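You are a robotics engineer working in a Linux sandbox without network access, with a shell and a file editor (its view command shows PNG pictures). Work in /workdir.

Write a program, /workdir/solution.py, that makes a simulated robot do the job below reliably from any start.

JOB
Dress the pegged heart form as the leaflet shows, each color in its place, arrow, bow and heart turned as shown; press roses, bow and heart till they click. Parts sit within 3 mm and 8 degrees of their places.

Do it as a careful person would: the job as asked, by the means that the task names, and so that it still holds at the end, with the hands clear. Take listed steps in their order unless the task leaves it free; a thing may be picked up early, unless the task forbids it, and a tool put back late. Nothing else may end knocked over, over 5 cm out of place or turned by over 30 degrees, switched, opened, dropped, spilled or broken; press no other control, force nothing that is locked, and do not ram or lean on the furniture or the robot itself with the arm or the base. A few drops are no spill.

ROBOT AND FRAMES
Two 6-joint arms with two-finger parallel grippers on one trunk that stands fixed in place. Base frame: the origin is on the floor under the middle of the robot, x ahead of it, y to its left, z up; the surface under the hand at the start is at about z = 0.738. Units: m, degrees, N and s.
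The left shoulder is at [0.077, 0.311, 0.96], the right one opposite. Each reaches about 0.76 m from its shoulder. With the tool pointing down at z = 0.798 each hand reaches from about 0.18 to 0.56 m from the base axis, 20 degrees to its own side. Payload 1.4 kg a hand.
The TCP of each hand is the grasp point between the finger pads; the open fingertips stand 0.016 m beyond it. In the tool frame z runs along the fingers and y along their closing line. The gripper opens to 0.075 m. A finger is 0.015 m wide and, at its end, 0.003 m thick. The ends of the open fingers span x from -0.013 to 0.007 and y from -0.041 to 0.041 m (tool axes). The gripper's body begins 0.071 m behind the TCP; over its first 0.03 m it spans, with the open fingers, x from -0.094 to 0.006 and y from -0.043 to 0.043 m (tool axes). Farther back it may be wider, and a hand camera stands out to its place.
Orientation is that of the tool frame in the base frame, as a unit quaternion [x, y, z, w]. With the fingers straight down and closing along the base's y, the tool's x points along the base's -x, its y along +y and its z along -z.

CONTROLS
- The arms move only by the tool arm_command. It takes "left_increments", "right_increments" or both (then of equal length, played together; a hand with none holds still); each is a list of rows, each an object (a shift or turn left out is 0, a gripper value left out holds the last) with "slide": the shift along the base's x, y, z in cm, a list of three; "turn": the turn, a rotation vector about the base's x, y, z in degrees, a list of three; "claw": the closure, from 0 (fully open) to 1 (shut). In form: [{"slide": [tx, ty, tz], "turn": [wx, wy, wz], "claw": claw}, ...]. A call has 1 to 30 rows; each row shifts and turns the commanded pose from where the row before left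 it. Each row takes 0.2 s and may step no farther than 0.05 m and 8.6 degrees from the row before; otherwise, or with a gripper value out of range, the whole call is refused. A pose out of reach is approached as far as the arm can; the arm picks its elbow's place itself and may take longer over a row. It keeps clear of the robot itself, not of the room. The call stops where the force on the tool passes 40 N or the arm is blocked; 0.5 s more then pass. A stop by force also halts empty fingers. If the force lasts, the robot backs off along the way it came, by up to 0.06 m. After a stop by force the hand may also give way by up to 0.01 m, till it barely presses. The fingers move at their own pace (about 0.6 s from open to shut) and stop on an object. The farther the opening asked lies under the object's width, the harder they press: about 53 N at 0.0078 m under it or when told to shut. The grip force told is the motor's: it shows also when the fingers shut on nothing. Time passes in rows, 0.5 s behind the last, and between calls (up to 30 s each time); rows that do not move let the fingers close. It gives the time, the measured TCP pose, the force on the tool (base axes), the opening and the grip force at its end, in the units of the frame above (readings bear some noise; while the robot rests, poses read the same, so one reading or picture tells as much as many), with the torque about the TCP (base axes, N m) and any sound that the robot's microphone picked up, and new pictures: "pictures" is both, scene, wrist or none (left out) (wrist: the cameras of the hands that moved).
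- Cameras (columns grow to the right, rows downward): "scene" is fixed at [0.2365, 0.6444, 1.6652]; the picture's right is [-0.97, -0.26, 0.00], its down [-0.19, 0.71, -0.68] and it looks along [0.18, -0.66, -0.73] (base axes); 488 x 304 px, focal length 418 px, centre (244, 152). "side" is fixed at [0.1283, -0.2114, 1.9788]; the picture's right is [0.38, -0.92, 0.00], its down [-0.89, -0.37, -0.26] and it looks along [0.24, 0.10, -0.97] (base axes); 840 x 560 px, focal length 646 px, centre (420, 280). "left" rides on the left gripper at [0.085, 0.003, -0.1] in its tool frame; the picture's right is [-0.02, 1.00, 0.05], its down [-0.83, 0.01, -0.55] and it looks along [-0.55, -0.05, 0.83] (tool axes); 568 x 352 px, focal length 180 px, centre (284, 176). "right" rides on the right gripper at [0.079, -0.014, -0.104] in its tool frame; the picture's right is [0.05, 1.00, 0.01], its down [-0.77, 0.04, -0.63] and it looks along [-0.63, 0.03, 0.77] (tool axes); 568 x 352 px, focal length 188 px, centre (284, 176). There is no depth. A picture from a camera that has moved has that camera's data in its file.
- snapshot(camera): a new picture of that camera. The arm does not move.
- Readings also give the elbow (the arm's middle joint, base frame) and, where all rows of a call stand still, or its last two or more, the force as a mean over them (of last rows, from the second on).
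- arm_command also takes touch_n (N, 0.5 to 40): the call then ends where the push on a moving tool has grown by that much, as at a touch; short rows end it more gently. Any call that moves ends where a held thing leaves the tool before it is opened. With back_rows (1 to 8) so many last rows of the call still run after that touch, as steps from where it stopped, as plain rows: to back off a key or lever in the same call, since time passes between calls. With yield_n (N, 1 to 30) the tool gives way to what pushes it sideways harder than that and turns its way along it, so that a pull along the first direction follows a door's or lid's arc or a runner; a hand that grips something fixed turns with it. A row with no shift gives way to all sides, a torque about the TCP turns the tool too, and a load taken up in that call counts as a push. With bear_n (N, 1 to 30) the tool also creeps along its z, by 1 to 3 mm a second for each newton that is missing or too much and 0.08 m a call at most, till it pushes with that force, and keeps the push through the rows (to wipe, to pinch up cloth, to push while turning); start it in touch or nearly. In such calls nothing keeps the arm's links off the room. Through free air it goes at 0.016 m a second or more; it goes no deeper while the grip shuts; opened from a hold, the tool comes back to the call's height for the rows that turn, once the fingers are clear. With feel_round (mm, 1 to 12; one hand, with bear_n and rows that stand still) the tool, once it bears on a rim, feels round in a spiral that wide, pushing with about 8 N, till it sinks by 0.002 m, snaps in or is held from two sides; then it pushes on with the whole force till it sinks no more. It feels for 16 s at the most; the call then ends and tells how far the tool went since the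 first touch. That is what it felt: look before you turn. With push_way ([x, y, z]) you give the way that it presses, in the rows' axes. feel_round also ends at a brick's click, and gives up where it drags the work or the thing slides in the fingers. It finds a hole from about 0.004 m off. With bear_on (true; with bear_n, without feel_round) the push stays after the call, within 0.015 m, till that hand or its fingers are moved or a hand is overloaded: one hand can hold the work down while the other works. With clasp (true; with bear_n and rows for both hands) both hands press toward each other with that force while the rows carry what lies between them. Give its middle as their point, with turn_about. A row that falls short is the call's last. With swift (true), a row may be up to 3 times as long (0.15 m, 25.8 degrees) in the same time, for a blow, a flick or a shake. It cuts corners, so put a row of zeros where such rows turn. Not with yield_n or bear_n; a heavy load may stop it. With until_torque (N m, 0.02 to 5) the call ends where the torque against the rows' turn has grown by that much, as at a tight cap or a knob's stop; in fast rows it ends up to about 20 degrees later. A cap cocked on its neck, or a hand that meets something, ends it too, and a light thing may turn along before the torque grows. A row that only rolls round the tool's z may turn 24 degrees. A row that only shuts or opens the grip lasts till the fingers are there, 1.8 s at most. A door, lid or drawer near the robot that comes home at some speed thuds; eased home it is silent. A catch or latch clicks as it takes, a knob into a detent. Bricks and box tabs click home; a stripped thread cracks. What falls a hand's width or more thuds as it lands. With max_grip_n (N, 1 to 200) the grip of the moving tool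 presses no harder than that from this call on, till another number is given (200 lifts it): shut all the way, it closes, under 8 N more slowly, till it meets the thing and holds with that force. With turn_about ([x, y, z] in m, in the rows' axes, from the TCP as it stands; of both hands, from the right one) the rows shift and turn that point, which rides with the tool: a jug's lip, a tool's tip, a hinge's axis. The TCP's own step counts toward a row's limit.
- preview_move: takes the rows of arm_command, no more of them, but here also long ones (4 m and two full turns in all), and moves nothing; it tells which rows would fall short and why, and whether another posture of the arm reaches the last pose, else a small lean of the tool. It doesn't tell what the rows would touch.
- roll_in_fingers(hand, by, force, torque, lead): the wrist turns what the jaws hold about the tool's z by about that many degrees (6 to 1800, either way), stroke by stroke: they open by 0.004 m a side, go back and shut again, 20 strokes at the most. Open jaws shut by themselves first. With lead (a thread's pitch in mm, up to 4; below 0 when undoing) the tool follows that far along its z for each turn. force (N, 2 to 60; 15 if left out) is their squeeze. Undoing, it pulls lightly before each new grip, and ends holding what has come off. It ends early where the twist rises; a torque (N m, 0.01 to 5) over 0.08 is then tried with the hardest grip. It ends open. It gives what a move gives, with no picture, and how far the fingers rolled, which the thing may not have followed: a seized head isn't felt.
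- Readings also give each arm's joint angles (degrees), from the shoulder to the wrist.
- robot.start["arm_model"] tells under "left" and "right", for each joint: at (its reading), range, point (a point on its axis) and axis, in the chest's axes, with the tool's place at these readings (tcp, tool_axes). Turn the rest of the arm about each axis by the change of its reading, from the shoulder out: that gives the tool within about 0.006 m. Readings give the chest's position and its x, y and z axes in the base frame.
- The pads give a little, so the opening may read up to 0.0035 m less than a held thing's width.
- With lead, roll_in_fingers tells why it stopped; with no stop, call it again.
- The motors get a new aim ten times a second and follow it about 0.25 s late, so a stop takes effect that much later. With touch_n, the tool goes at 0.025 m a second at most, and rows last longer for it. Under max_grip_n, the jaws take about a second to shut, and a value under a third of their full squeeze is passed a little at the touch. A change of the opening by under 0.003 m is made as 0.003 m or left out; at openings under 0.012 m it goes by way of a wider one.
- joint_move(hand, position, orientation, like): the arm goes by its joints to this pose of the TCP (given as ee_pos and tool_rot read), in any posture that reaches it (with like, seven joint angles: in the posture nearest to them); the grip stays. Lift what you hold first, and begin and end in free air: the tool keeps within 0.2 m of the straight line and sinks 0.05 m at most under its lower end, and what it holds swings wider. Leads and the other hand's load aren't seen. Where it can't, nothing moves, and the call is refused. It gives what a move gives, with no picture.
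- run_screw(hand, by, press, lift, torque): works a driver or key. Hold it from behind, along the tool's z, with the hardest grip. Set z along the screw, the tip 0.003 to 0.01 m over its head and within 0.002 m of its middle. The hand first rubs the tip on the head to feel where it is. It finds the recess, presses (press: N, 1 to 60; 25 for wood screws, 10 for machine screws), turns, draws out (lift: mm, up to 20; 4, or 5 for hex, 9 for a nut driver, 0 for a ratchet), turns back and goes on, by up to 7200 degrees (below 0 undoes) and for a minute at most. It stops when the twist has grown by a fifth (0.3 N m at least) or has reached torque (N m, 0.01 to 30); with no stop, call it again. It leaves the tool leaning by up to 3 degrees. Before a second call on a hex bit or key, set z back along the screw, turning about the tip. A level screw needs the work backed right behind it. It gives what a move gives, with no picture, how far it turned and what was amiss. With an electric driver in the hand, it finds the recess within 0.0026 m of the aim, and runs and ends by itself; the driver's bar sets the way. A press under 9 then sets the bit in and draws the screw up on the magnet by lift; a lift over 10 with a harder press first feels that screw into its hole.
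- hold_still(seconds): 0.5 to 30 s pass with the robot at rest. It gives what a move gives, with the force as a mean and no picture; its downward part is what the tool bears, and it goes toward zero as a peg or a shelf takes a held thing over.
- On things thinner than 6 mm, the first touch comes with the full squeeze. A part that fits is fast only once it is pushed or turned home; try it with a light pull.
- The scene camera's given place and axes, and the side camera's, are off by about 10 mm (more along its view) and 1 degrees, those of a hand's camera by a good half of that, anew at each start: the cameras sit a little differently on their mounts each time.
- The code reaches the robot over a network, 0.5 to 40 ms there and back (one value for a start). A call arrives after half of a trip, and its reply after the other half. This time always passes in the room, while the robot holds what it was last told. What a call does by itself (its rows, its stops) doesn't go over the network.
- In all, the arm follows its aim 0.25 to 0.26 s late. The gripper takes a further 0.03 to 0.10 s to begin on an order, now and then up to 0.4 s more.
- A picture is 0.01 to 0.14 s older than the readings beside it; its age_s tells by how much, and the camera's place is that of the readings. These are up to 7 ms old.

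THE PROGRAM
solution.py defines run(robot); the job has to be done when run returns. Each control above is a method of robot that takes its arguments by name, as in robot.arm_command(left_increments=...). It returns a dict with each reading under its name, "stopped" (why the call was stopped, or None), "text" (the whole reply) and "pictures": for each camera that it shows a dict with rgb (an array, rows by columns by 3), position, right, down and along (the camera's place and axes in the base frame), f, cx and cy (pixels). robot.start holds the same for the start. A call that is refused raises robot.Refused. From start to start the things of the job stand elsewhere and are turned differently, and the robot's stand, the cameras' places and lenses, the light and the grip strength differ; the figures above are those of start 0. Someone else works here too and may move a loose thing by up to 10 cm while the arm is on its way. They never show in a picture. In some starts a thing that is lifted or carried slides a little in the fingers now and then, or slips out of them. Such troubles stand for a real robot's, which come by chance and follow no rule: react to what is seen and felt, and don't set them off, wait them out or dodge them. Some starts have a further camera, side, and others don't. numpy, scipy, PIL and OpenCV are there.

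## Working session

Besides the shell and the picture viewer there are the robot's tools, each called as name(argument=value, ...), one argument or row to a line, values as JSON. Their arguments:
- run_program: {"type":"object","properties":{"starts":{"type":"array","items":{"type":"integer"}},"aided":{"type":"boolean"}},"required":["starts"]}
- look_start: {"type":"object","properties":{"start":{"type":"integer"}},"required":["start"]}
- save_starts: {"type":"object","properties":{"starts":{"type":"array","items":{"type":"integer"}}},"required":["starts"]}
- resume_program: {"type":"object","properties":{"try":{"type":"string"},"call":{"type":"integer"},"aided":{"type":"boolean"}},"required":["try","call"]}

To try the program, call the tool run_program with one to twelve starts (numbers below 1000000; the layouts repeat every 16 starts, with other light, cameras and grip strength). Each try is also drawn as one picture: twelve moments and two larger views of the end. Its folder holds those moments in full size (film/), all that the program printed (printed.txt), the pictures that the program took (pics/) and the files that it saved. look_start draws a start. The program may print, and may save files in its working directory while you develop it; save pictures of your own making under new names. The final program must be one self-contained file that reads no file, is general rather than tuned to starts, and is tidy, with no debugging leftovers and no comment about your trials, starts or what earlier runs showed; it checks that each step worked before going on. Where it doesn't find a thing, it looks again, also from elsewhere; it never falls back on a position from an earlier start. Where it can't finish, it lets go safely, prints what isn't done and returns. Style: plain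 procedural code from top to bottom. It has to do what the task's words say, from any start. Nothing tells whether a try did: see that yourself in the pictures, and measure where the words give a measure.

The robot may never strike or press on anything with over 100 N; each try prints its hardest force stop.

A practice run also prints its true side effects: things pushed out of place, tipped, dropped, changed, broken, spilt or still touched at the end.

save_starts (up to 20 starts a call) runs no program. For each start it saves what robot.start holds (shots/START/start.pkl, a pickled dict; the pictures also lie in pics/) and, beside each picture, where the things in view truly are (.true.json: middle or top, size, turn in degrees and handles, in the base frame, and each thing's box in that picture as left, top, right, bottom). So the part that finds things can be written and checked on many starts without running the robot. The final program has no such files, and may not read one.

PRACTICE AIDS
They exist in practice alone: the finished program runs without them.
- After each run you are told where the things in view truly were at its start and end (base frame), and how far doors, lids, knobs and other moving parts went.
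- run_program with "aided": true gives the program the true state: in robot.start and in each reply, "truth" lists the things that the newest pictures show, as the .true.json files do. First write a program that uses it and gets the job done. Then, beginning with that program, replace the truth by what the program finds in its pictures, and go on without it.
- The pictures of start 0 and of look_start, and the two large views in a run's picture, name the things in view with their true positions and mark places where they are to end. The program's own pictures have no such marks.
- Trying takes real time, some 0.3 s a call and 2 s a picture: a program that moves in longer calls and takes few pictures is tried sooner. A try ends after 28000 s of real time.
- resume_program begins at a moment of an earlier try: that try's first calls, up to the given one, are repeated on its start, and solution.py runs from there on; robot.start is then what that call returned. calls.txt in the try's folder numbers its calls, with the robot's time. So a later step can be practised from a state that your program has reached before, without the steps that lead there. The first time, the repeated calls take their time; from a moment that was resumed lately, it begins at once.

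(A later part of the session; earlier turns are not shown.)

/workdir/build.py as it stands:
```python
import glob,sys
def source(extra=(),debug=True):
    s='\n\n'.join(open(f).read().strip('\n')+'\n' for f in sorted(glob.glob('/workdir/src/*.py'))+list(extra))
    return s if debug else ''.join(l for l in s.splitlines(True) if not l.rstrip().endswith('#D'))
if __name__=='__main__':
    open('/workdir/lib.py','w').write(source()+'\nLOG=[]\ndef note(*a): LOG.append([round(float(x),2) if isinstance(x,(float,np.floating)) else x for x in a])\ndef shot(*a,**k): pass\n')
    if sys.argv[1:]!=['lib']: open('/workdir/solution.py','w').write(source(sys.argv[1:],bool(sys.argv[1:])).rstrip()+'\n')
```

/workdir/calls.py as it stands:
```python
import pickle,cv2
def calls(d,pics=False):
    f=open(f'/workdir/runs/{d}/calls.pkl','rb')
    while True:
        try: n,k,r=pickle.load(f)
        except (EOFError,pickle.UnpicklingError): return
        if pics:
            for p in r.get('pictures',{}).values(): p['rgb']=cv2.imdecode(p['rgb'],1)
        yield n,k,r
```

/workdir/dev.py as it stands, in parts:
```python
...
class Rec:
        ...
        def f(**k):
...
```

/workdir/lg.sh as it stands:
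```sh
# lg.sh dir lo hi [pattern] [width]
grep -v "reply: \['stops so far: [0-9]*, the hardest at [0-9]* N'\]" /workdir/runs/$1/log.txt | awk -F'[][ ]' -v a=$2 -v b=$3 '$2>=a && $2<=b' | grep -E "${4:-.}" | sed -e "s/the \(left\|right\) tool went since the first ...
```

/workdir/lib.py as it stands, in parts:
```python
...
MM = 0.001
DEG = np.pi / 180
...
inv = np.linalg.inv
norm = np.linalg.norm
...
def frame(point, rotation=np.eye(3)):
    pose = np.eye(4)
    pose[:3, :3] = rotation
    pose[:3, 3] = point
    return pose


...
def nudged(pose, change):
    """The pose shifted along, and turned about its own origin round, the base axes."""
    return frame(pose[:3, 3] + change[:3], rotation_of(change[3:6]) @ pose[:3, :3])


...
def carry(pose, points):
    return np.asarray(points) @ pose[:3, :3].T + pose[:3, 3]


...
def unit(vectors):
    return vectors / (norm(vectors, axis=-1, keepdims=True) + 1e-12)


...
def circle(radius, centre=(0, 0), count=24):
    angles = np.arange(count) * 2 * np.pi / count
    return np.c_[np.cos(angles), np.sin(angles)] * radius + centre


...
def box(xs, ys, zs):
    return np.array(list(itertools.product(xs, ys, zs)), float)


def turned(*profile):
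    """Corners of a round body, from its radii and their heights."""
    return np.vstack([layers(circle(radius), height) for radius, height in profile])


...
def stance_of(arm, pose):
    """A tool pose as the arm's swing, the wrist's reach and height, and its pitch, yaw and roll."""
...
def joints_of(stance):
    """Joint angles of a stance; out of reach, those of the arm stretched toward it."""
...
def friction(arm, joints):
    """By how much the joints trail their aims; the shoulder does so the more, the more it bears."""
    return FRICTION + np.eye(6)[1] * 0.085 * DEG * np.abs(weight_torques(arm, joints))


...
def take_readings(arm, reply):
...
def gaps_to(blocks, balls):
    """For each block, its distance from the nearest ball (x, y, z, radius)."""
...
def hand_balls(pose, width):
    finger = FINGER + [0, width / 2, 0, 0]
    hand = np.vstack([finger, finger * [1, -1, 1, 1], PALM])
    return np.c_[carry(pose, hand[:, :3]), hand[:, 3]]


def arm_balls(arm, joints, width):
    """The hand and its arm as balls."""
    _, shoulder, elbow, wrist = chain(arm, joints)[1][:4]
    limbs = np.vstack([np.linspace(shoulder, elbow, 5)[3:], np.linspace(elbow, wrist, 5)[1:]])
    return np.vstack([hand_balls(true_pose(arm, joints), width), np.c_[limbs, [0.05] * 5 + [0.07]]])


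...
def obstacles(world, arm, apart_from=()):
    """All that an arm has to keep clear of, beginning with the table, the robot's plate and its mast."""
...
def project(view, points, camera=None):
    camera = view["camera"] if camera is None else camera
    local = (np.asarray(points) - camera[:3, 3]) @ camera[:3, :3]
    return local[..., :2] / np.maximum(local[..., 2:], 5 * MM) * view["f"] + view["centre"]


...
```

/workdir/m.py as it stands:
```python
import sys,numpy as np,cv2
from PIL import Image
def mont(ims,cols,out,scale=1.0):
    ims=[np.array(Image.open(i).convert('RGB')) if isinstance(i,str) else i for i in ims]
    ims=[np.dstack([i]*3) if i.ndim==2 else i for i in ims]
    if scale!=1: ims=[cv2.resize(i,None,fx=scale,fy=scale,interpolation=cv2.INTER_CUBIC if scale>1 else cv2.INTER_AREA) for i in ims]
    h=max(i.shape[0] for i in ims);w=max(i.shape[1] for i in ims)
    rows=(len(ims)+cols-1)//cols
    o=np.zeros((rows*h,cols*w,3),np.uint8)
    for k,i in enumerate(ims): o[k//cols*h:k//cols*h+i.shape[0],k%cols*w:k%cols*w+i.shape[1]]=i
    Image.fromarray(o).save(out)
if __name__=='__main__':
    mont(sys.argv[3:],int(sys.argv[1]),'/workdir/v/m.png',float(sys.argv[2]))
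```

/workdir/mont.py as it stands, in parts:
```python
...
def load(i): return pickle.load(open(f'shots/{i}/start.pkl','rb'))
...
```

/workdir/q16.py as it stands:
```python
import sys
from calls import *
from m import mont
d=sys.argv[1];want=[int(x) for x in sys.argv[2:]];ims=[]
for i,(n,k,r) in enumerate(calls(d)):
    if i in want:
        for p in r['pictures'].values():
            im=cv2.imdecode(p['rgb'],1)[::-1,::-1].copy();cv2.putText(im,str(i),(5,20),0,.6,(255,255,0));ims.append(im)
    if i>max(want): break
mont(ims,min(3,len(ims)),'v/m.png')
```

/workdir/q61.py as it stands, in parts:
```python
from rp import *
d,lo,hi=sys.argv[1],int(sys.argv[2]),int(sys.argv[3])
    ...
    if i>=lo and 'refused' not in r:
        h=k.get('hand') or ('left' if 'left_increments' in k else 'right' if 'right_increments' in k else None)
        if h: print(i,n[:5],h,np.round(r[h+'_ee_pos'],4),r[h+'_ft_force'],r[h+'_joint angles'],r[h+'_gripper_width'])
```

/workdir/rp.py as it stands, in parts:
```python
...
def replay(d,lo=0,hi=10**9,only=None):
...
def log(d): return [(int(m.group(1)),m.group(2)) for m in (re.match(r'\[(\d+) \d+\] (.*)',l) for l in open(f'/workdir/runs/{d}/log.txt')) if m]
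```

View /workdir/v/m.png

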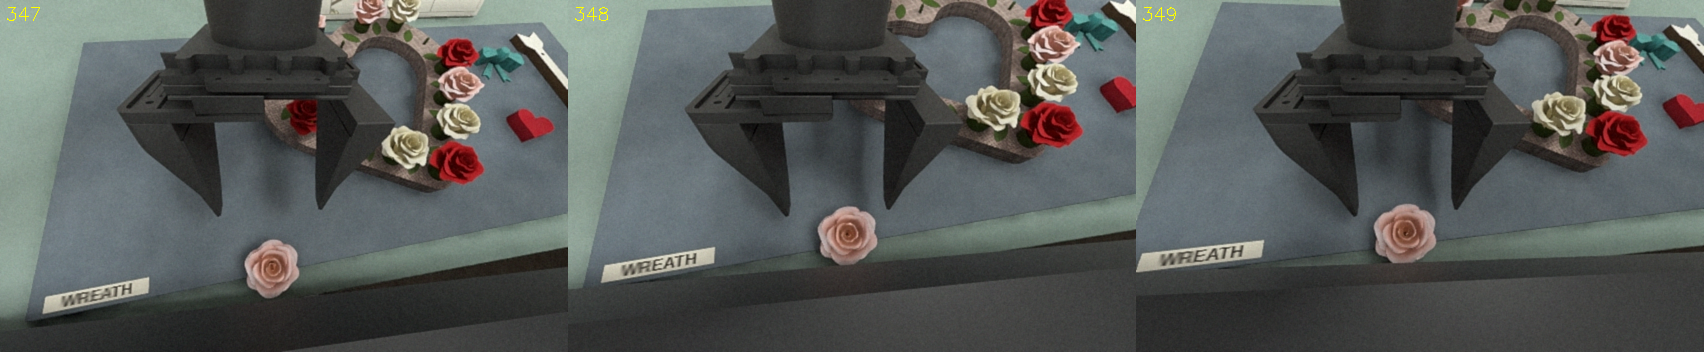

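```bash
cd /workdir; python3 build.py lib; cat > q62.py <<'E'
from rp import *
d,lo,hi=sys.argv[1],int(sys.argv[2]),int(sys.argv[3])
for i,w,k,r,v in replay(d,lo,hi,only=()):
    h=k.get('hand') or ('left' if 'left_increments' in k else 'right')
    a=w['arms'][h];B=obstacles(w,a);balls=arm_balls(a,a['joints'],a['width'])
    g=gaps_to(B,balls);o=np.argsort(g)[:4]
    s=''
    for b in o:
        gs=np.array([gaps_to([B[b]],balls[[j]])[0] for j in range(len(balls))]);j=gs.argmin()
        c=inv(np.vstack([B[b][:12].reshape(3,4),[0,0,0,1]]))[:3,3]
        s+=f"\n    blk{b} at {np.round(c,3)} gap {g[b]/MM:.0f} ball{j} tool {np.round(carry(inv(a['pose']),balls[j,:3])/MM)} r{balls[j,3]/MM:.0f} w {np.round(balls[j,:3],3)}"
    print(i,h,np.round(a['pose'][:3,3],4).tolist(),r[h+'_ft_force'],s)
E
sed -i 's/^from rp import \*/from rp import *\nnp.set_printoptions(precision=4,suppress=True)/' q62.py; python3 q62.py 031_start1610 348 355
```

```text
348 left [0.2021, -0.0268, 0.7956] [0.6, 0.4, 0.1] 
    blk72 at [ 0.319 -0.075  0.784] gap 13 ball116 tool [-87. -51. -74.] r10 w [ 0.312 -0.078  0.825]
    blk73 at [ 0.319 -0.075  0.791] gap 15 ball116 tool [-87. -51. -74.] r10 w [ 0.312 -0.078  0.825]
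    blk101 at [ 0.173 -0.032  0.773] gap 16 ball50 tool [  9. -38.  16.] r0 w [ 0.187 -0.065  0.784]
    blk74 at [ 0.319 -0.075  0.792] gap 17 ball116 tool [-87. -51. -74.] r10 w [ 0.312 -0.078  0.825]
349 left [0.1978, -0.0347, 0.7887] [3.7, 3.5, 8.0] 
    blk72 at [ 0.319 -0.075  0.784] gap 12 ball116 tool [-87. -51. -74.] r10 w [ 0.309 -0.08   0.824]
    blk101 at [ 0.173 -0.032  0.773] gap 13 ball0 tool [ 9. 37. 16.] r0 w [0.181 0.001 0.777]
    blk73 at [ 0.319 -0.075  0.791] gap 14 ball116 tool [-87. -51. -74.] r10 w [ 0.309 -0.08   0.824]
    blk74 at [ 0.319 -0.075  0.792] gap 17 ball116 tool [-87. -51. -74.] r10 w [ 0.309 -0.08   0.824]
350 left [0.1958, -0.0371, 0.7909] [3.7, 6.8, 15.0] 
    blk101 at [ 0.173 -0.032  0.773] gap 10 ball0 tool [ 9. 37. 17.] r0 w [ 0.179 -0.001  0.779]
    blk72 at [ 0.319 -0.075  0.784] gap 11 ball116 tool [-87. -50. -73.] r10 w [ 0.308 -0.08   0.823]
    blk73 at [ 0.319 -0.075  0.791] gap 12 ball116 tool [-87. -50. -73.] r10 w [ 0.308 -0.08   0.823]
    blk100 at [ 0.173 -0.032  0.772] gap 14 ball0 tool [ 9. 37. 17.] r0 w [ 0.179 -0.001  0.779]
351 left [0.1927, -0.0395, 0.7927] [4.1, 8.2, 19.3] 
    blk101 at [ 0.173 -0.032  0.773] gap 8 ball0 tool [ 8. 37. 16.] r0 w [ 0.176 -0.003  0.781]
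    blk72 at [ 0.319 -0.075  0.784] gap 10 ball116 tool [-89. -49. -74.] r10 w [ 0.308 -0.081  0.822]
    blk73 at [ 0.319 -0.075  0.791] gap 12 ball116 tool [-89. -49. -74.] r10 w [ 0.308 -0.081  0.822]
    blk100 at [ 0.173 -0.032  0.772] gap 12 ball0 tool [ 8. 37. 16.] r0 w [ 0.176 -0.003  0.781]
352 left [0.1948, -0.0382, 0.794] [0.7, 3.0, 4.7] 
    blk101 at [ 0.173 -0.032  0.773] gap 10 ball0 tool [ 7. 38. 15.] r0 w [ 0.179 -0.002  0.783]
    blk72 at [ 0.319 -0.075  0.784] gap 12 ball116 tool [-89. -49. -75.] r10 w [ 0.311 -0.078  0.824]
    blk100 at [ 0.173 -0.032  0.772] gap 14 ball0 tool [ 7. 38. 15.] r0 w [ 0.179 -0.002  0.783]
    blk1 at [ 0.   -0.    0.83] gap 14 ball10 tool [ 7. 41. 15.] r0 w [0.179 0.001 0.783]
353 left [0.1933, -0.0414, 0.7987] [2.4, 3.1, 9.9] 
    blk1 at [ 0.   -0.    0.83] gap 9 ball10 tool [ 8. 41. 16.] r0 w [ 0.175 -0.003  0.787]
    blk101 at [ 0.173 -0.032  0.773] gap 10 ball0 tool [ 8. 38. 16.] r0 w [ 0.176 -0.006  0.787]
    blk72 at [ 0.319 -0.075  0.784] gap 11 ball116 tool [-89. -49. -74.] r10 w [ 0.311 -0.079  0.823]
    blk100 at [ 0.173 -0.032  0.772] gap 11 ball0 tool [ 8. 38. 16.] r0 w [ 0.176 -0.006  0.787]
354 left [0.1911, -0.0461, 0.805] [3.1, 6.0, 17.7] 
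    blk1 at [ 0.   -0.    0.83] gap 5 ball10 tool [ 7. 41. 16.] r0 w [ 0.171 -0.008  0.794]
    blk101 at [ 0.173 -0.032  0.773] gap 8 ball20 tool [-9. 38. 16.] r0 w [ 0.185 -0.01   0.786]
    blk72 at [ 0.319 -0.075  0.784] gap 9 ball116 tool [-89. -49. -74.] r10 w [ 0.311 -0.079  0.821]
    blk100 at [ 0.173 -0.032  0.772] gap 9 ball20 tool [-9. 38. 16.] r0 w [ 0.185 -0.01   0.786]
355 left [0.158, -0.032, 0.773] [0.8, 0.0, 4.4] 
    blk1 at [ 0.   -0.    0.83] gap -4 ball14 tool [  9.  45. -15.] r0 w [0.156 0.012 0.792]
    blk74 at [ 0.319 -0.075  0.792] gap 5 ball106 tool [-75. -36. -90.] r20 w [ 0.277 -0.055  0.788]
    blk73 at [ 0.319 -0.075  0.791] gap 9 ball106 tool [-75. -36. -90.] r20 w [ 0.277 -0.055  0.788]
    blk44 at [ 0.308 -0.099  0.756] gap 11 ball116 tool [-87. -50. -72.] r10 w [ 0.276 -0.068  0.767]
```

```bash
cd /workdir; ls runs/031_start1610/film; ls runs/031_start1610/pics | sed -n 1,5p;  ls runs/031_start1610/pics | wc -l
```

```text
00_0s.png
01_41s.png
02_79s.png
03_129s.png
04_199s.png
05_284s.png
06_396s.png
07_548s.png
08_710s.png
09_879s.png
10_1032s.png
11_1174s.png
000_left.json
000_left.png
000_right.json
000_right.png
000_scene.json
394
```

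```bash
cd /workdir; cat > q63.py <<'E'
from rp import *
np.set_printoptions(precision=3,suppress=True)
d,lo,hi=sys.argv[1],int(sys.argv[2]),int(sys.argv[3])
for i,w,k,r,v in replay(d,lo,hi,only=()):
    h=k.get('hand') or ('left' if 'left_increments' in k else 'right')
    a=w['arms'][h];F=np.array(r[h+'_ft_force']);T=np.array(r[h+'_torque']);R=a['pose'][:3,:3]
    p=np.cross(F,T)/(F@F)
    print(i,F,T,'line',R.T@p/MM,R.T@unit(F),'world',p+a['pose'][:3,3])
    for q in w['parts']:
        c=carry(inv(a['pose'])@q['pose'],[0,0,.03])/MM
        if norm(c)<200: print('      ',q['name'],np.round(c),np.round(q['pose'][:3,3],3))
E
python3 q63.py 031_start1610 349 355
```

```text
349 [3.7 3.5 8. ] [-0.4  -0.91  0.59] line [-101.822  -64.505  -18.097] [-0.046  0.336 -0.941] world [ 0.302 -0.095  0.767]
       red rose [-108.  -46.  -52.] [ 0.319 -0.075  0.766]
       red rose [ -44. -193.  -23.] [ 0.257 -0.225  0.766]
       cream rose [ -65. -144.  -33.] [ 0.277 -0.175  0.766]
       pink rose [18.  4. 21.] [ 0.173 -0.032  0.747]
350 [ 3.7  6.8 15. ] [-0.63 -1.55  0.93] line [-94.542 -51.288 -35.74 ] [ 0.143  0.375 -0.916] world [ 0.3   -0.082  0.786]
       red rose [-109.  -45.  -53.] [ 0.319 -0.075  0.766]
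       red rose [ -44. -192.  -22.] [ 0.257 -0.225  0.766]
       cream rose [ -65. -142.  -32.] [ 0.277 -0.175  0.766]
       pink rose [15.  7. 22.] [ 0.173 -0.032  0.747]
351 [ 4.1  8.2 19.3] [-0.73 -2.01  1.09] line [-94.264 -47.396 -38.409] [ 0.198  0.348 -0.916] world [ 0.297 -0.08   0.788]
       red rose [-111.  -44.  -56.] [ 0.319 -0.075  0.766]
       red rose [ -47. -190.  -21.] [ 0.257 -0.225  0.766]
       cream rose [ -68. -141.  -32.] [ 0.277 -0.175  0.766]
       pink rose [11.  9. 23.] [ 0.173 -0.032  0.747]
352 [0.7 3.  4.7] [-0.3  -0.69  0.31] line [-110.195  -61.453  -66.109] [ 0.218  0.506 -0.834] world [ 0.327 -0.09   0.807]
       red rose [-109.  -46.  -53.] [ 0.319 -0.075  0.766]
       red rose [ -44. -191.  -19.] [ 0.257 -0.225  0.766]
       cream rose [ -65. -142.  -30.] [ 0.277 -0.175  0.766]
       pink rose [12.  8. 25.] [ 0.173 -0.032  0.747]
353 [2.4 3.1 9.9] [-0.32 -1.05  0.51] line [-96.406 -48.213 -34.939] [ 0.222  0.242 -0.945] world [ 0.299 -0.08   0.785]
       red rose [-110.  -45.  -54.] [ 0.319 -0.075  0.766]
       red rose [ -44. -189.  -14.] [ 0.257 -0.225  0.766]
       cream rose [ -65. -141.  -27.] [ 0.277 -0.175  0.766]
       pink rose [ 7. 12. 28.] [ 0.173 -0.032  0.747]
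354 [ 3.1  6.  17.7] [-0.48 -2.02  0.83] line [-97.301 -45.041 -49.246] [ 0.34   0.256 -0.905] world [ 0.305 -0.077  0.796]
       red rose [-110.  -45.  -58.] [ 0.319 -0.075  0.766]
       red rose [ -44. -186.   -9.] [ 0.257 -0.225  0.766]
       cream rose [ -65. -138.  -25.] [ 0.277 -0.175  0.766]
       pink rose [-1. 17. 32.] [ 0.173 -0.032  0.747]
355 [0.8 0.  4.4] [-0.16 -0.61  0.07] line [-110.751  -54.761  -69.169] [ 0.523  0.019 -0.852] world [ 0.292 -0.07   0.749]
       red rose [ -99.  -61. -122.] [ 0.319 -0.075  0.766]
       cream rose [ -56. -155.  -89.] [ 0.277 -0.175  0.766]
       pink rose [ -8.  -2. -13.] [ 0.173 -0.032  0.747]
```

View /workdir/runs/031_start1610/film/08_710s.png

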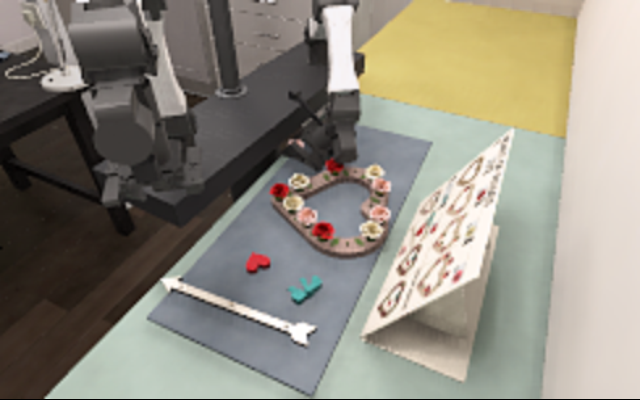

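```bash
cd /workdir; cat > q64.py <<'E'
from rp import *
d,n=sys.argv[1],int(sys.argv[2])
for i,w,k,r,v in replay(d,n,n):
    a=w['arms']['left' if 'left_increments' in k else 'right'];S=3
    im=cv2.resize(v['rgb'],None,fx=S,fy=S,interpolation=cv2.INTER_CUBIC);im=np.clip(255*(im/255.)**.6,0,255).astype(np.uint8)
    def dots(P,c,r=2):
        for u in project(v,P): cv2.circle(im,(int(u[0]*S+1),int(u[1]*S+1)),r,c,-1)
    hb=hand_balls(a['pose'],a['width']);dots(hb[:100,:3],(255,255,0))
    dots(carry(a['pose'],box((-94,6),(-43,43),(-71,-101))*MM),(0,255,255),4)
    dots(carry(a['pose'],np.array([[-92,-42,-57]])*MM),(255,0,255),5)
    for p in w['parts']:
        if p['kind']=='rose': dots(carry(p['pose'],turned((22.5,27),(7,38))*w['scale']*MM),(0,255,0),1)
    cv2.imwrite('v/m.png',im[::-1,::-1,::-1])
E
rm -f v/m.png; python3 q64.py 031_start1610 349
```

```text
(no output)
```

View /workdir/v/m.png

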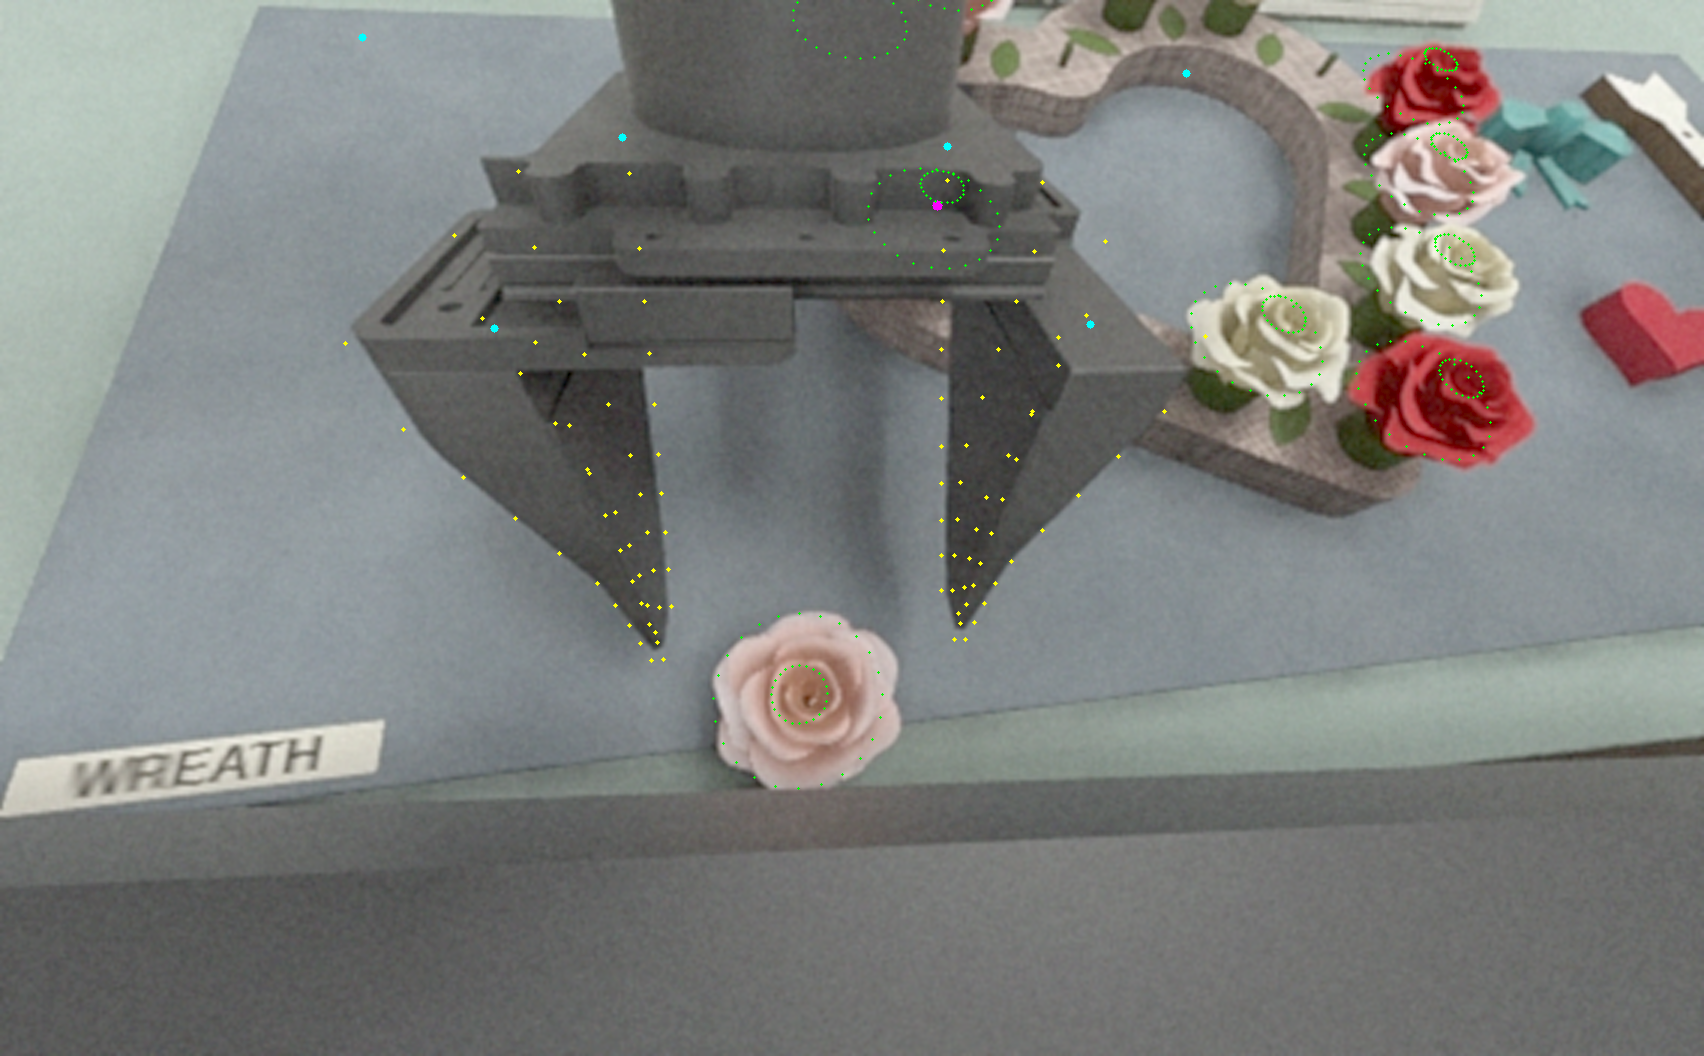

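```bash
cd /workdir; cat > q65.py <<'E'
from rp import *
from multiprocessing import Pool
def one(d):
    ws=sorted(int(f.split('/w')[-1][:-4]) for f in glob.glob(f'/workdir/runs/{d}/w*.pkl'));w=pickle.load(open(f'/workdir/runs/{d}/w{ws[0]}.pkl','rb'))
    L={}
    for i,t in log(d): L.setdefault(i,[]).append(t.split()[0])
    aim={};o=[]
    for i,(n,k,r) in enumerate(calls(d)):
        if 'refused' in r: continue
        for h,a in w['arms'].items():
            if k.get('hand')==h: aim[h]=frame(k['position'],Rotation.from_quat(k['orientation']).as_matrix())
            elif h+'_increments' in k and h in aim:
                for row in k[h+'_increments']:
                    aim[h]=nudged(aim[h],np.r_[np.array(row.get('slide',[0,0,0]))/100,np.array(row.get('turn',[0,0,0]))*DEG])
                take_readings(a,r)
                if 'bear_n' in k or r['stopped'] or 'out of reach' in r['text']: del aim[h];continue
                s=(joints_of(stance_of(a,aim[h]))-a['joints'])
                o.append((d,i,h[0],len(k[h+'_increments']),[x for x in L.get(i,[]) if x!='reply:'][:3],s/DEG,np.abs(s)/friction(a,a['joints']),norm(r[h+'_ft_force'])))
    return o
ds=[p.split('/')[-1] for p in sorted(glob.glob('/workdir/runs/03[01]_start*'))]
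O=sum(Pool(4).map(one,ds),[]);pickle.dump(O,open('strain.pkl','wb'))
E
nproc; time python3 q65.py; cat > q66.py <<'E'
import pickle,numpy as np
np.set_printoptions(precision=1,suppress=True)
O=pickle.load(open('strain.pkl','rb'))
F=[o for o in O if 'dab' not in o[4] and 'pressed' not in o[4] and 'lowered' not in o[4]]
print(len(F));print(np.percentile([o[6] for o in F],[50,90,99,99.5],axis=0));print(np.percentile([abs(o[5]) for o in F],[50,90,99,99.5],axis=0))
G=[o for o in F if o[3]!=4 and o[6].max()>2]
for o in G[:60]: print(*o[:6],round(o[7]))
E
python3 q66.py
```

```text
2
8973
[[0.3 0.2 0.3 0.3 0.2 0.2]
 [0.7 0.5 0.7 0.9 0.7 0.5]
 [1.4 3.1 3.3 6.6 5.  1.5]
 [1.6 5.4 4.5 9.  7.4 1.9]]
[[0.1 0.2 0.3 0.2 0.1 0.1]
 [0.3 0.6 0.8 0.7 0.4 0.3]
 [0.5 4.4 3.6 5.3 3.  0.9]
 [0.6 8.6 5.  7.2 4.4 1.1]]
030_start321 405 l 30 [] [ 0.3  1.   0.8 -1.6  0.2  0.6] 2
030_start321 491 r 30 [] [-0.4 -1.2  0.9 -0.8 -0.6 -2. ] 2
030_start323 147 l 30 [] [-0.3  0.9 -0.7  0.7 -1.1 -2. ] 3
030_start323 166 l 30 [] [ 0.2 -1.1  0.3  0.7  0.8  1.8] 2
030_start323 501 r 3 [] [-0.1  1.   0.2 -1.6  0.  -0.1] 1
030_start326 97 r 11 [] [ 0.7 -0.3 -0.1  2.2 -0.3  0.3] 3
030_start326 106 r 3 [] [ 0.6 -0.6  0.2  2.5  3.7 -0.5] 3
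030_start326 249 r 30 [] [-0.3  2.1  0.9 -2.3  0.5  0.5] 1
030_start326 386 r 7 ['mounted', '====='] [ 0.   0.3  2.3 -0.9 -0.1 -0.1] 1
030_start328 206 r 8 ['mounted', '====='] [-0.   2.  -3.5  1.8  0.1 -0. ] 1
030_start328 374 r 28 ['sight', 'GONE'] [ 0.1  0.5 -2.4  1.4  0.5  0.3] 2
030_start328 404 l 25 [] [ 0.1  1.7 -3.6  1.9  0.1 -0.1] 5
030_start328 419 r 23 ['grip'] [-0.7 -0.3 -0.7 -0.3  0.2 -0.1] 3
030_start329 229 r 3 [] [-0.2  2.9  1.9 -1.9 -0.2  0.1] 19
030_start329 230 r 8 [] [-0.   1.4  0.6  2.  -0.1  0.2] 6
030_start329 249 r 3 [] [-0.1  2.9  1.6 -1.9  0.2  0.3] 20
030_start330 330 r 30 [] [ 0.5  1.1 -0.1  0.6  1.2  2. ] 3
030_start330 341 r 30 [] [-0.5 -1.2  0.8 -1.4 -1.1 -1.7] 3
030_start330 359 l 8 ['sight', 'down'] [-1.8  1.9  0.9  0.2 -1.  -1. ] 7
030_start330 370 l 3 [] [-0.1  2.2  0.8 -1.3  2.3  1.5] 7
030_start330 433 r 8 ['sight', 'down'] [ 1.9  2.2  1.2 -0.6  2.6  0.4] 11
030_start330 436 r 5 [] [ 0.5  3.1  1.4 -0.9  3.3 -0. ] 14
030_start330 437 r 5 [] [ 1.1  5.7  3.2 -2.5  4.6  0. ] 25
030_start330 586 r 30 [] [-0.4  0.9  0.6 -2.4 -0.2 -0.6] 1
030_start331 106 r 5 [] [ 0.   0.2  0.5 -1.6 -0.1 -0.1] 5
030_start331 315 l 30 [] [-0.3  1.   0.7 -2.5 -0.5 -0.4] 1
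030_start331 318 l 5 ['set'] [-0.2  0.8  0.2 -2.1 -0.2 -0. ] 2
030_start331 347 l 3 [] [ 0.1  0.5 -0.1 -1.6  0.2  0. ] 5
030_start331 482 r 30 [] [-0.3  1.1  0.5 -1.8 -0.1 -0.3] 1
030_start332 191 r 30 [] [-0.4 -1.9  1.4  1.   1.5 -0.9] 3
030_start332 194 r 6 [] [ 0.   0.8  0.4 -2.4  0.4 -0.2] 5
030_start332 195 r 7 ['set'] [ 0.1  0.8 -0.  -1.9 -0.8 -0.2] 7
030_start332 196 r 3 [] [ 0.5  0.8  0.  -3.4 -0.1  0.1] 8
030_start332 292 r 24 ['sight'] [-0.1  2.  -2.2  0.4  0.2  0.2] 7
030_start333 99 r 11 [] [-0.2 -0.3 -0.4 -2.7 -0.3  1.1] 5
030_start333 203 r 30 [] [ 0.   2.3 -3.2  1.8  0.5 -0.5] 6
030_start333 317 r 3 [] [ 0.1  2.7  2.4 -1.9  0.2 -0.1] 21
030_start333 321 r 3 [] [ 0.3  3.   2.3 -1.8 -0.2 -0.2] 24
030_start333 324 r 3 [] [ 0.2  3.1  2.2 -1.7 -0.7 -0.2] 21
030_start333 341 r 8 [] [ 0.1  2.   0.6  1.5 -0.2  0.3] 13
030_start333 400 r 30 [] [-0.3  1.2 -1.2  2.1 -0.5 -1. ] 3
030_start333 405 r 3 [] [-0.1  1.   0.3 -1.7 -0.3 -0. ] 2
030_start334 373 r 2 [] [-0.1 -1.9  3.7 -2.   0.1  0.1] 2
030_start334 434 r 26 [] [-0.2 -2.5  1.8 -1.8  0.2  0. ] 2
030_start334 594 r 30 [] [ 0.   2.5 -3.4  2.4  0.7  0.6] 1
030_start334 732 r 26 [] [-0.1 -0.8  3.1 -1.3  0.1  0.1] 2
030_start335 356 r 30 [] [ 0.5 -1.8  0.9 -1.2 -1.1  1.9] 4
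030_start335 387 r 7 ['grip', 'form', 'before'] [-0.2 -0.7 -2.8  0.2  0.1  0.1] 1
030_start335 403 r 30 [] [-0.1 -1.8  0.9 -0.6 -0.9 -2.3] 4
031_start1601 176 l 30 [] [-0.3  1.2  0.4 -1.6  0.3 -0.7] 0
031_start1601 436 r 30 [] [-0.3 -1.3  0.9 -0.5 -0.7 -2.1] 2
031_start1603 114 r 30 [] [-0.1  0.9  0.5 -2.  -0.6 -0.8] 1
031_start1603 173 r 10 ['rose', 'found', '====='] [ 0.   0.8 -2.4  1.1 -0.3 -0.1] 1
031_start1603 184 l 30 [] [-0.2 -2.   1.   0.4 -1.1 -1.6] 4
031_start1603 188 l 30 [] [ 0.3  1.5 -1.1 -1.   0.8  1.7] 6
031_start1603 281 l 3 [] [-0.   2.4  0.6  0.2  1.8  0.1] 6
031_start1603 446 l 30 [] [ 0.1  1.3  0.6 -2.   0.5  0.2] 1
031_start1603 782 l 30 [] [-0.2 -1.8  0.7  0.9 -1.1 -1.7] 5
031_start1603 808 l 3 [] [-0.1  2.5  1.1 -0.8 -1.8 -0.1] 7
031_start1603 811 l 3 [] [-0.2  2.6  0.8 -0.2 -1.7 -0.1] 8
real	0m5.684s
user	0m9.262s
sys	0m1.028s
```

```bash
cd /workdir; ./lg.sh 031_start1603 173 300 . 200 | grep -v "found\|mounted\|rose \[(" | head -70
```

```text
[173 358] ===== red rose [60.39 28.13] L tilt25>25 roll4>-101 =2.4
[177 371] sight [-0.99 1.54 -0.1 ] 0.8754 [-5.05 2.71 3.52 1.39] 0.5222
[178 373] sight [-0.19 -1.93 -0.08] 0.8183 [-2.63 -1.23 1.92 1.3 ] 0.4848
[179 375] sight [-0.71 -1.37 -0.86] 0.7676 [ 3.61 -0.1 -0.85 -1.16] 0.549
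[179 375] down [-7.24 0.98 0.83 -0.28 0.31 1.14]
[180 376] steered 1 [0. 0.1 0. 0.74 0.25 0. ]
[181 378] grip [-0.96 0.95 -0.84] 0.7856 [-3.78 1.58 -1.06 0. 0.04 0. ] 0.4074 slide 4.0588 0.0439 
[185 388] grip [ 1.15 -0.55 0.91] 0.7871 [-1.83 -0.4 0.41 -0. 0.07 -0. ] 0.3086 slide 1.0974 0.0439 
[185 388] MISHAP the red rose sits askew in the fingers
[189 399] grip [ 0.75 -0.84 0.6 ] 0.7786 [ 0.8 -0.1 0.67 -0. -0.02 0. ] 0.3951 slide 1.2093 0.0439 
[192 405] set down [ 1.03 -2.15 -1.04 -0.24 -0.33 -0.26] [0.7 0.5 0.6]
[194 408] sight [ 0.74 -5.43 0.07] 0.8246 [-0.17 -4.31 1.96 -0.4 ] 0.5652
[252 505] form again 0.3531 [ 1.7 -0.54 -770.59 0. 0. -0. ]
[252 505] pinkness 0.0
[252 505] pinkness 0.0
[252 505] pinkness 0.0
[252 505] pinkness 0.9908
[252 505] pinkness 0.9976
[252 505] pinkness 0.0
[252 505] pinkness 0.9479
[252 505] pinkness 0.8871
[252 505] ===== red rose [60.45 27.48] L tilt35>35 roll4>-71 =3.7
[256 522] sight [2.96 3.66 0.35] 0.8119 [-2.92 3.6 0.63 -0.04] 0.5521
[257 524] sight [ 2.22 -0.54 1.55] 0.7719 [-0.84 0.84 -0.47 0.42] 0.6436
[258 526] sight [ 0.87 -1.23 1.74] 0.7445 [-0.08 -1.12 -0.43 0.06] 0.5514
[258 526] down [-2.47 -1.48 -0.85 -0.09 0.5 -0.45]
[258 526] steered 0 [0. 0.09 0. 0.91 0.53 0. ]
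[259 528] grip [ 1.06 -1.56 1.36] 0.7476 [-1.89 -0.4 -0.13 0. -0.03 0. ] 0.4568 slide 1.3198 0.0435 
[263 538] grip [ 0.84 -1.03 1.01] 0.7569 [-1.28 0.75 0.41 0. -0.04 -0. ] 0.5422 slide 0.9276 0.0433 
[263 538] form [ 3.03 -0.15 -0.11 -0.07 -0.21 -0.04] 0.976
[264 540] grip [-0.74 -0.28 -0.84] 0.82 [ 0.86 1.32 0.05 0. -0.03 -0. ] 0.4458 slide 1.7033 0.0433 
[264 540] form [ 0.53 -0.83 1.6 -0.3 -0.3 0.01] 0.9448
[264 540] before [-1.31 2.53 5.16 0.95 -0.17 -0.07]
[267 544] steered 3 [0. 0.05 0. 0.13 0.27 0. ]
[268 546] dab [0.5 0.49] [-0.53 -1.3 -0.8 ] 5.7
[269 548] dab [0.64 0.63] [-0.57 -0.89 -0.71] 5.3
[270 550] dab [0.79 0.77] [ 1. -0.3 -0.9] 6.8
[271 553] dab [0.79 1.34] [ 1.37 -0.35 -0.54] 6.4
[272 555] dab [0.93 1.48] [ 1.79 0.89 -0.39] 6.4
[273 557] dab [0.08 1.2 ] [1.77 0.92 0.31] 6.3
[274 559] dab [-0.2 0.92] [1.72 0.36 0.64] 5.7
[275 562] dab [-0.34 1.06] [1.27 0.54 0.73] 4.7
[276 564] dab [-0.49 0.92] [0.24 1.04 0.62] 7.1
[277 566] dab [-1.2 0.51] [-1.68 0.71 0.32] 5.6
[278 568] dab [1.66 2.74] [-1.76 0.86 0.01] 4.4
[279 570] dab [1.66 2.74] [-1.09 1.27 -0.23] 5.4
[280 571] pressed 12 [ 0.1 -1. 9.4] 4.0423 False
[282 575] dab [1.94 2.74] [ 0.98 3.13 -0.17] 6.0
[283 577] dab [2.64 2.59] [ 3.58 4.52 -0.97] 5.3
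[284 579] dab [2.78 2.45] [ 3.58 4.52 -0.97] 6.5
[285 581] dab [2.5 2.45] [ 3.57 4.54 -0.98] 6.5
[286 583] lowered [ 0. -0. 0.01] 0.005 [0. 1. 4.2]
[287 600] reply: ["left hand out of reach, approached as far as the arm can: row 3 (row 3: the arm would meet the robot's body; short by 0.0 m and 0.0 degrees)", ' [0.0012, -0.0012, -0.0003]']
[287 600] felt [-0.58 -2.53 0.01] 0
[289 602] grip [-0.31 -1.84 -0.28] 0.761 [-1.15 -2.9 0.33 -0. -0.02 -0. ] 0.5854 slide 3.5751 0.0433 
[289 602] form [-3.27 -1.06 0.07 -0.31 -0.07 -0.56] 0.939
[289 602] LOWERED 0 [ 5.68 6.26 10.78 2.49 0.92 1.44] [1.4 0.8 3.9]
[290 603] grip [-1. 1.29 -1.24] 0.8047 [-2.89 -0.51 0.51 -0. 0.01 -0. ] 0.4217 slide 1.3923 0.0433 
[290 603] form [ 2.18 1.26 0.61 -0.1 -0.07 0.39] 0.903
[290 603] before [-1.25 3.78 2.05 0.91 0.09 0. ]
[298 614] steered 7 [0. 0.1 0. 5.15 0.43 0. ]
[299 616] dab [0.51 0.48] [-0.86 0.11 0.34] 4.8
[300 618] dab [0.95 0.89] [-0.62 -0.29 0.33] 4.3
```

```bash
cd /workdir; rm -f v/m.png; python3 q16.py 031_start1603 179 181 185 264 289 290; ./lg.sh 031_start1603 290 1000 'grip|form|LOWERED|felt|steered|=====' 160 | head -70
```

```text
[290 603] grip [-1. 1.29 -1.24] 0.8047 [-2.89 -0.51 0.51 -0. 0.01 -0. ] 0.4217 slide 1.3923 0.0433 
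[290 603] form [ 2.18 1.26 0.61 -0.1 -0.07 0.39] 0.903
[298 614] steered 7 [0. 0.1 0. 5.15 0.43 0. ]
[328 693] felt [-0.04 -0.09 -4.08] 0
[330 695] grip [-0.5 -0.01 -1.08] 0.8168 [-3.46 0.93 0.62 -0. 0. -0. ] 0.5542 slide 1.1899 0.0432 
[330 695] form [ 0.23 1.57 -0.64 -0.28 0.19 -0.24] 0.8896
[330 695] LOWERED 1 [-2.03 -7.3 7.26 -5. 6.82 -1.66] [ 0.3 -0.1 0.4]
[331 696] grip [-0.68 1.04 -0.93] 0.8198 [ 0.57 1.42 -0.15 0. -0.06 0. ] 0.5542 slide 1.763 0.0432 
[331 696] form [ 0.05 -1.76 0.3 -0.36 -0.14 0.11] 0.9367
[336 703] steered 5 [0. 0.46 0. 0.39 0.82 0. ]
[378 808] felt [-4.84 -2.49 -9.15] 0
[380 809] grip [ 0.1 -0.69 0.28] 0.8237 [ 1.04 -0.24 0.08 0. -0.01 0. ] 0.5488 slide 0.558 0.043 
[380 809] form [ 0.32 1.62 -0.12 -0.32 0.2 -0.18] 0.8707
[380 809] LOWERED 2 [-7.35 -7.03 1.12 -8.12 5.54 -2.63] [-0.6 0.2 2.2]
[381 811] grip [-0.59 -0.63 -0.72] 0.7901 [-3.46 0.24 0.66 -0. 0.05 0. ] 0.5119 slide 1.2675 0.043 
[381 811] form [-0.67 -0.84 -0.23 -0.24 -0.1 0.11] 0.9451
[383 814] steered 2 [0. 0.58 0. 0.55 0.61 0. ]
[441 949] felt [ 0.93 0.68 -1.06] 0
[443 951] grip [-0.52 -0.46 -0.63] 0.7627 [-0.98 -2.05 0.09 -0. -0.01 0. ] 0.5556 slide 2.5613 0.0429 
[443 951] form [-0.08 0.09 -0.13 -0.21 -0.04 -0.13] 0.9207
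[443 951] LOWERED 3 [ 5.6 5.74 10.55 -1.6 -0.82 0.11] [0.8 0.6 2.7]
[447 961] grip [1.17 1.2 1.26] 0.7298 [ 5.12 -2.32 0.15 0. -0.1 0. ] 0.3951 slide 3.965 0.0429 
[512 1072] form again 0.3625 [ -0.65 0.71 -770.59 0. 0. 0. ]
[512 1072] ===== red rose [60.27 27.62] L tilt35>35 roll4>-36 =3.7
[519 1094] steered 1 [0. 0.28 0. 0.05 0.18 0. ]
[520 1096] grip [1.12 0.34 1.33] 0.7409 [-0.95 -2.05 -1.26 -0. -0.02 -0. ] 0.3537 slide 3.1189 0.0428 
[523 1104] grip [0.98 2.19 0.92] 0.7564 [ 0.04 4.58 0.84 0. -0.05 0. ] 0.4321 slide 5.6159 0.0428 
[523 1104] form [ 0.73 -0.83 1.04 -0.5 0.07 0.26] 0.9663
[524 1106] grip [-0.94 -0.98 -1.06] 0.8095 [-3.17 -2.84 -0.17 -0. 0.03 0. ] 0.5 slide 4.1666 0.0428 
[524 1106] form [-0.43 0.33 2.51 -0.64 0.13 -0.11] 0.9219
[529 1113] steered 5 [0. 0.35 0. 0.27 0.85 0. ]
[547 1152] felt [ 2.67 -9.86 -6.64] 0
[549 1154] grip [-0.84 2.72 -1.3 ] 0.8645 [-0.76 0.09 1.01 -0. -0.07 -0. ] 0.5476 slide 0.6999 0.0428 
[549 1154] form [-0.51 -0.53 1.38 -0.54 0.09 0.04] 0.9086
[549 1154] LOWERED 0 [ 2.23 -7.89 1.12 -2.2 0.32 -0.16] [-0.2 0.1 0.9]
[550 1156] grip [-0.83 2.39 -1.15] 0.7703 [-0.82 2.37 1.14 0. -0.03 0. ] 0.5294 slide 2.9894 0.0428 
[550 1156] form [-0.22 0.73 0.77 -0.46 0.32 0.05] 0.9415
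[553 1160] steered 3 [0. 0.25 0. 0.95 0.41 0. ]
[594 1249] felt [-1.19 -5.27 -2.66] 0
[596 1250] grip [-0.49 -0.56 -0.87] 0.8419 [-0.9 0.06 0.3 0. -0.04 0. ] 0.6265 slide 0.0858 0.0426 
[596 1250] form [-1.52 -0.93 0.03 -0.26 0.02 -0.22] 0.8614
[596 1250] LOWERED 1 [-1.3 -9.85 1.69 -6.28 3.32 -2.78] [-0.4 -0.3 0.6]
[597 1252] grip [-1.02 -0.58 -1.23] 0.7556 [-0.03 -0.59 0.15 -0. -0.05 0. ] 0.5476 slide 0.7673 0.0426 
[597 1252] form [ 1.84 0.49 0.9 -0.49 0.17 0.2 ] 0.9529
[605 1263] steered 7 [0. 0.57 0. 1.76 0.61 0. ]
[647 1355] felt [ 2.6 -12.67 -8.66] 0
[649 1357] grip [-1.12 1.68 -1.46] 0.8736 [ 0.62 0.38 -0.23 0. -0.03 0. ] 0.5301 slide 0.5086 0.0426 
[649 1357] form [-0.18 -0.5 1.48 -0.6 0.1 -0.01] 0.8971
[649 1357] LOWERED 2 [ 6.15 -7.82 2.21 -1.13 -1.38 0.83] [0.3 0.2 1.4]
[650 1358] grip [-0.78 0.19 -0.95] 0.7839 [-0.64 -0.09 0.31 -0. 0.04 0. ] 0.5595 slide 0.1493 0.0426 
[650 1358] form [-0.14 0.99 0.68 -0.28 0.08 0.11] 0.9581
[653 1363] steered 3 [0. 0.46 0. 0.63 0.32 0. ]
[707 1494] felt [-0.33 -6.7 -6.8 ] 0
[709 1495] grip [-0.51 0.84 -1.04] 0.8402 [-0.97 -1.06 0.47 -0. -0.02 0. ] 0.5904 slide 1.3905 0.0424 
[709 1495] form [-1.55 -1.19 0.07 -0.35 0.19 -0.16] 0.8563
[709 1495] LOWERED 3 [ 0.34 -11.4 1.28 -7.12 2.09 -2.47] [0.4 0.2 1.9]
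[712 1504] grip [ 1.15 -0.76 1.32] 0.7118 [0.99 0.04 0.05 0. 0.01 0. ] 0.4881 slide 0.6777 0.0424 
[772 1604] form again 0.3691 [ 1.33 1.85 -770.59 0. 0. 0. ]
[772 1604] ===== red rose [60.46 27.6 ] L tilt25>25 roll4>-101 =4.6
[778 1624] steered 0 [0. 0.44 0. 0.91 0.78 0. ]
[779 1626] grip [ 1.49 -2.21 1.19] 0.7949 [ 1.31 0.31 -0.87 0. -0.04 -0. ] 0.3974 slide 0.4111 0.0433 
[783 1637] grip [ 1.24 -2.38 0.99] 0.7986 [ 1.87 1.31 -0.2 -0. 0.05 -0. ] 0.4684 slide 1.8857 0.0432 
[783 1637] form [ 2.89 1.54 1.74 0.05 0.24 -0.09] 0.9517
[784 1639] grip [-0.93 -2.7 -0.68] 0.8693 [-2.32 -0.21 0.1 0. -0.05 0. ] 0.3951 slide 1.5402 0.0432 
[784 1639] form [-1.09 0.26 1.11 0.01 0.22 0.03] 0.9308
[791 1648] steered 7 [0. 0.39 0. 0.21 0.46 0. ]
[813 1707] felt [ 2.06 -0.24 -0.86] 0
[815 1709] grip [ 0.4 -2.74 0.34] 0.8114 [-3.05 -2.28 0.3 0. 0.02 -0. ] 0.5526 slide 3.2266 0.043 
[815 1709] form [-2.1 -0.87 0.04 0.03 0.46 -0.14] 0.9193
[815 1709] LOWERED 0 [ 8.98 3.09 7.26 -0.87 0.78 0.4 ] [0.6 0.3 0.7]
```

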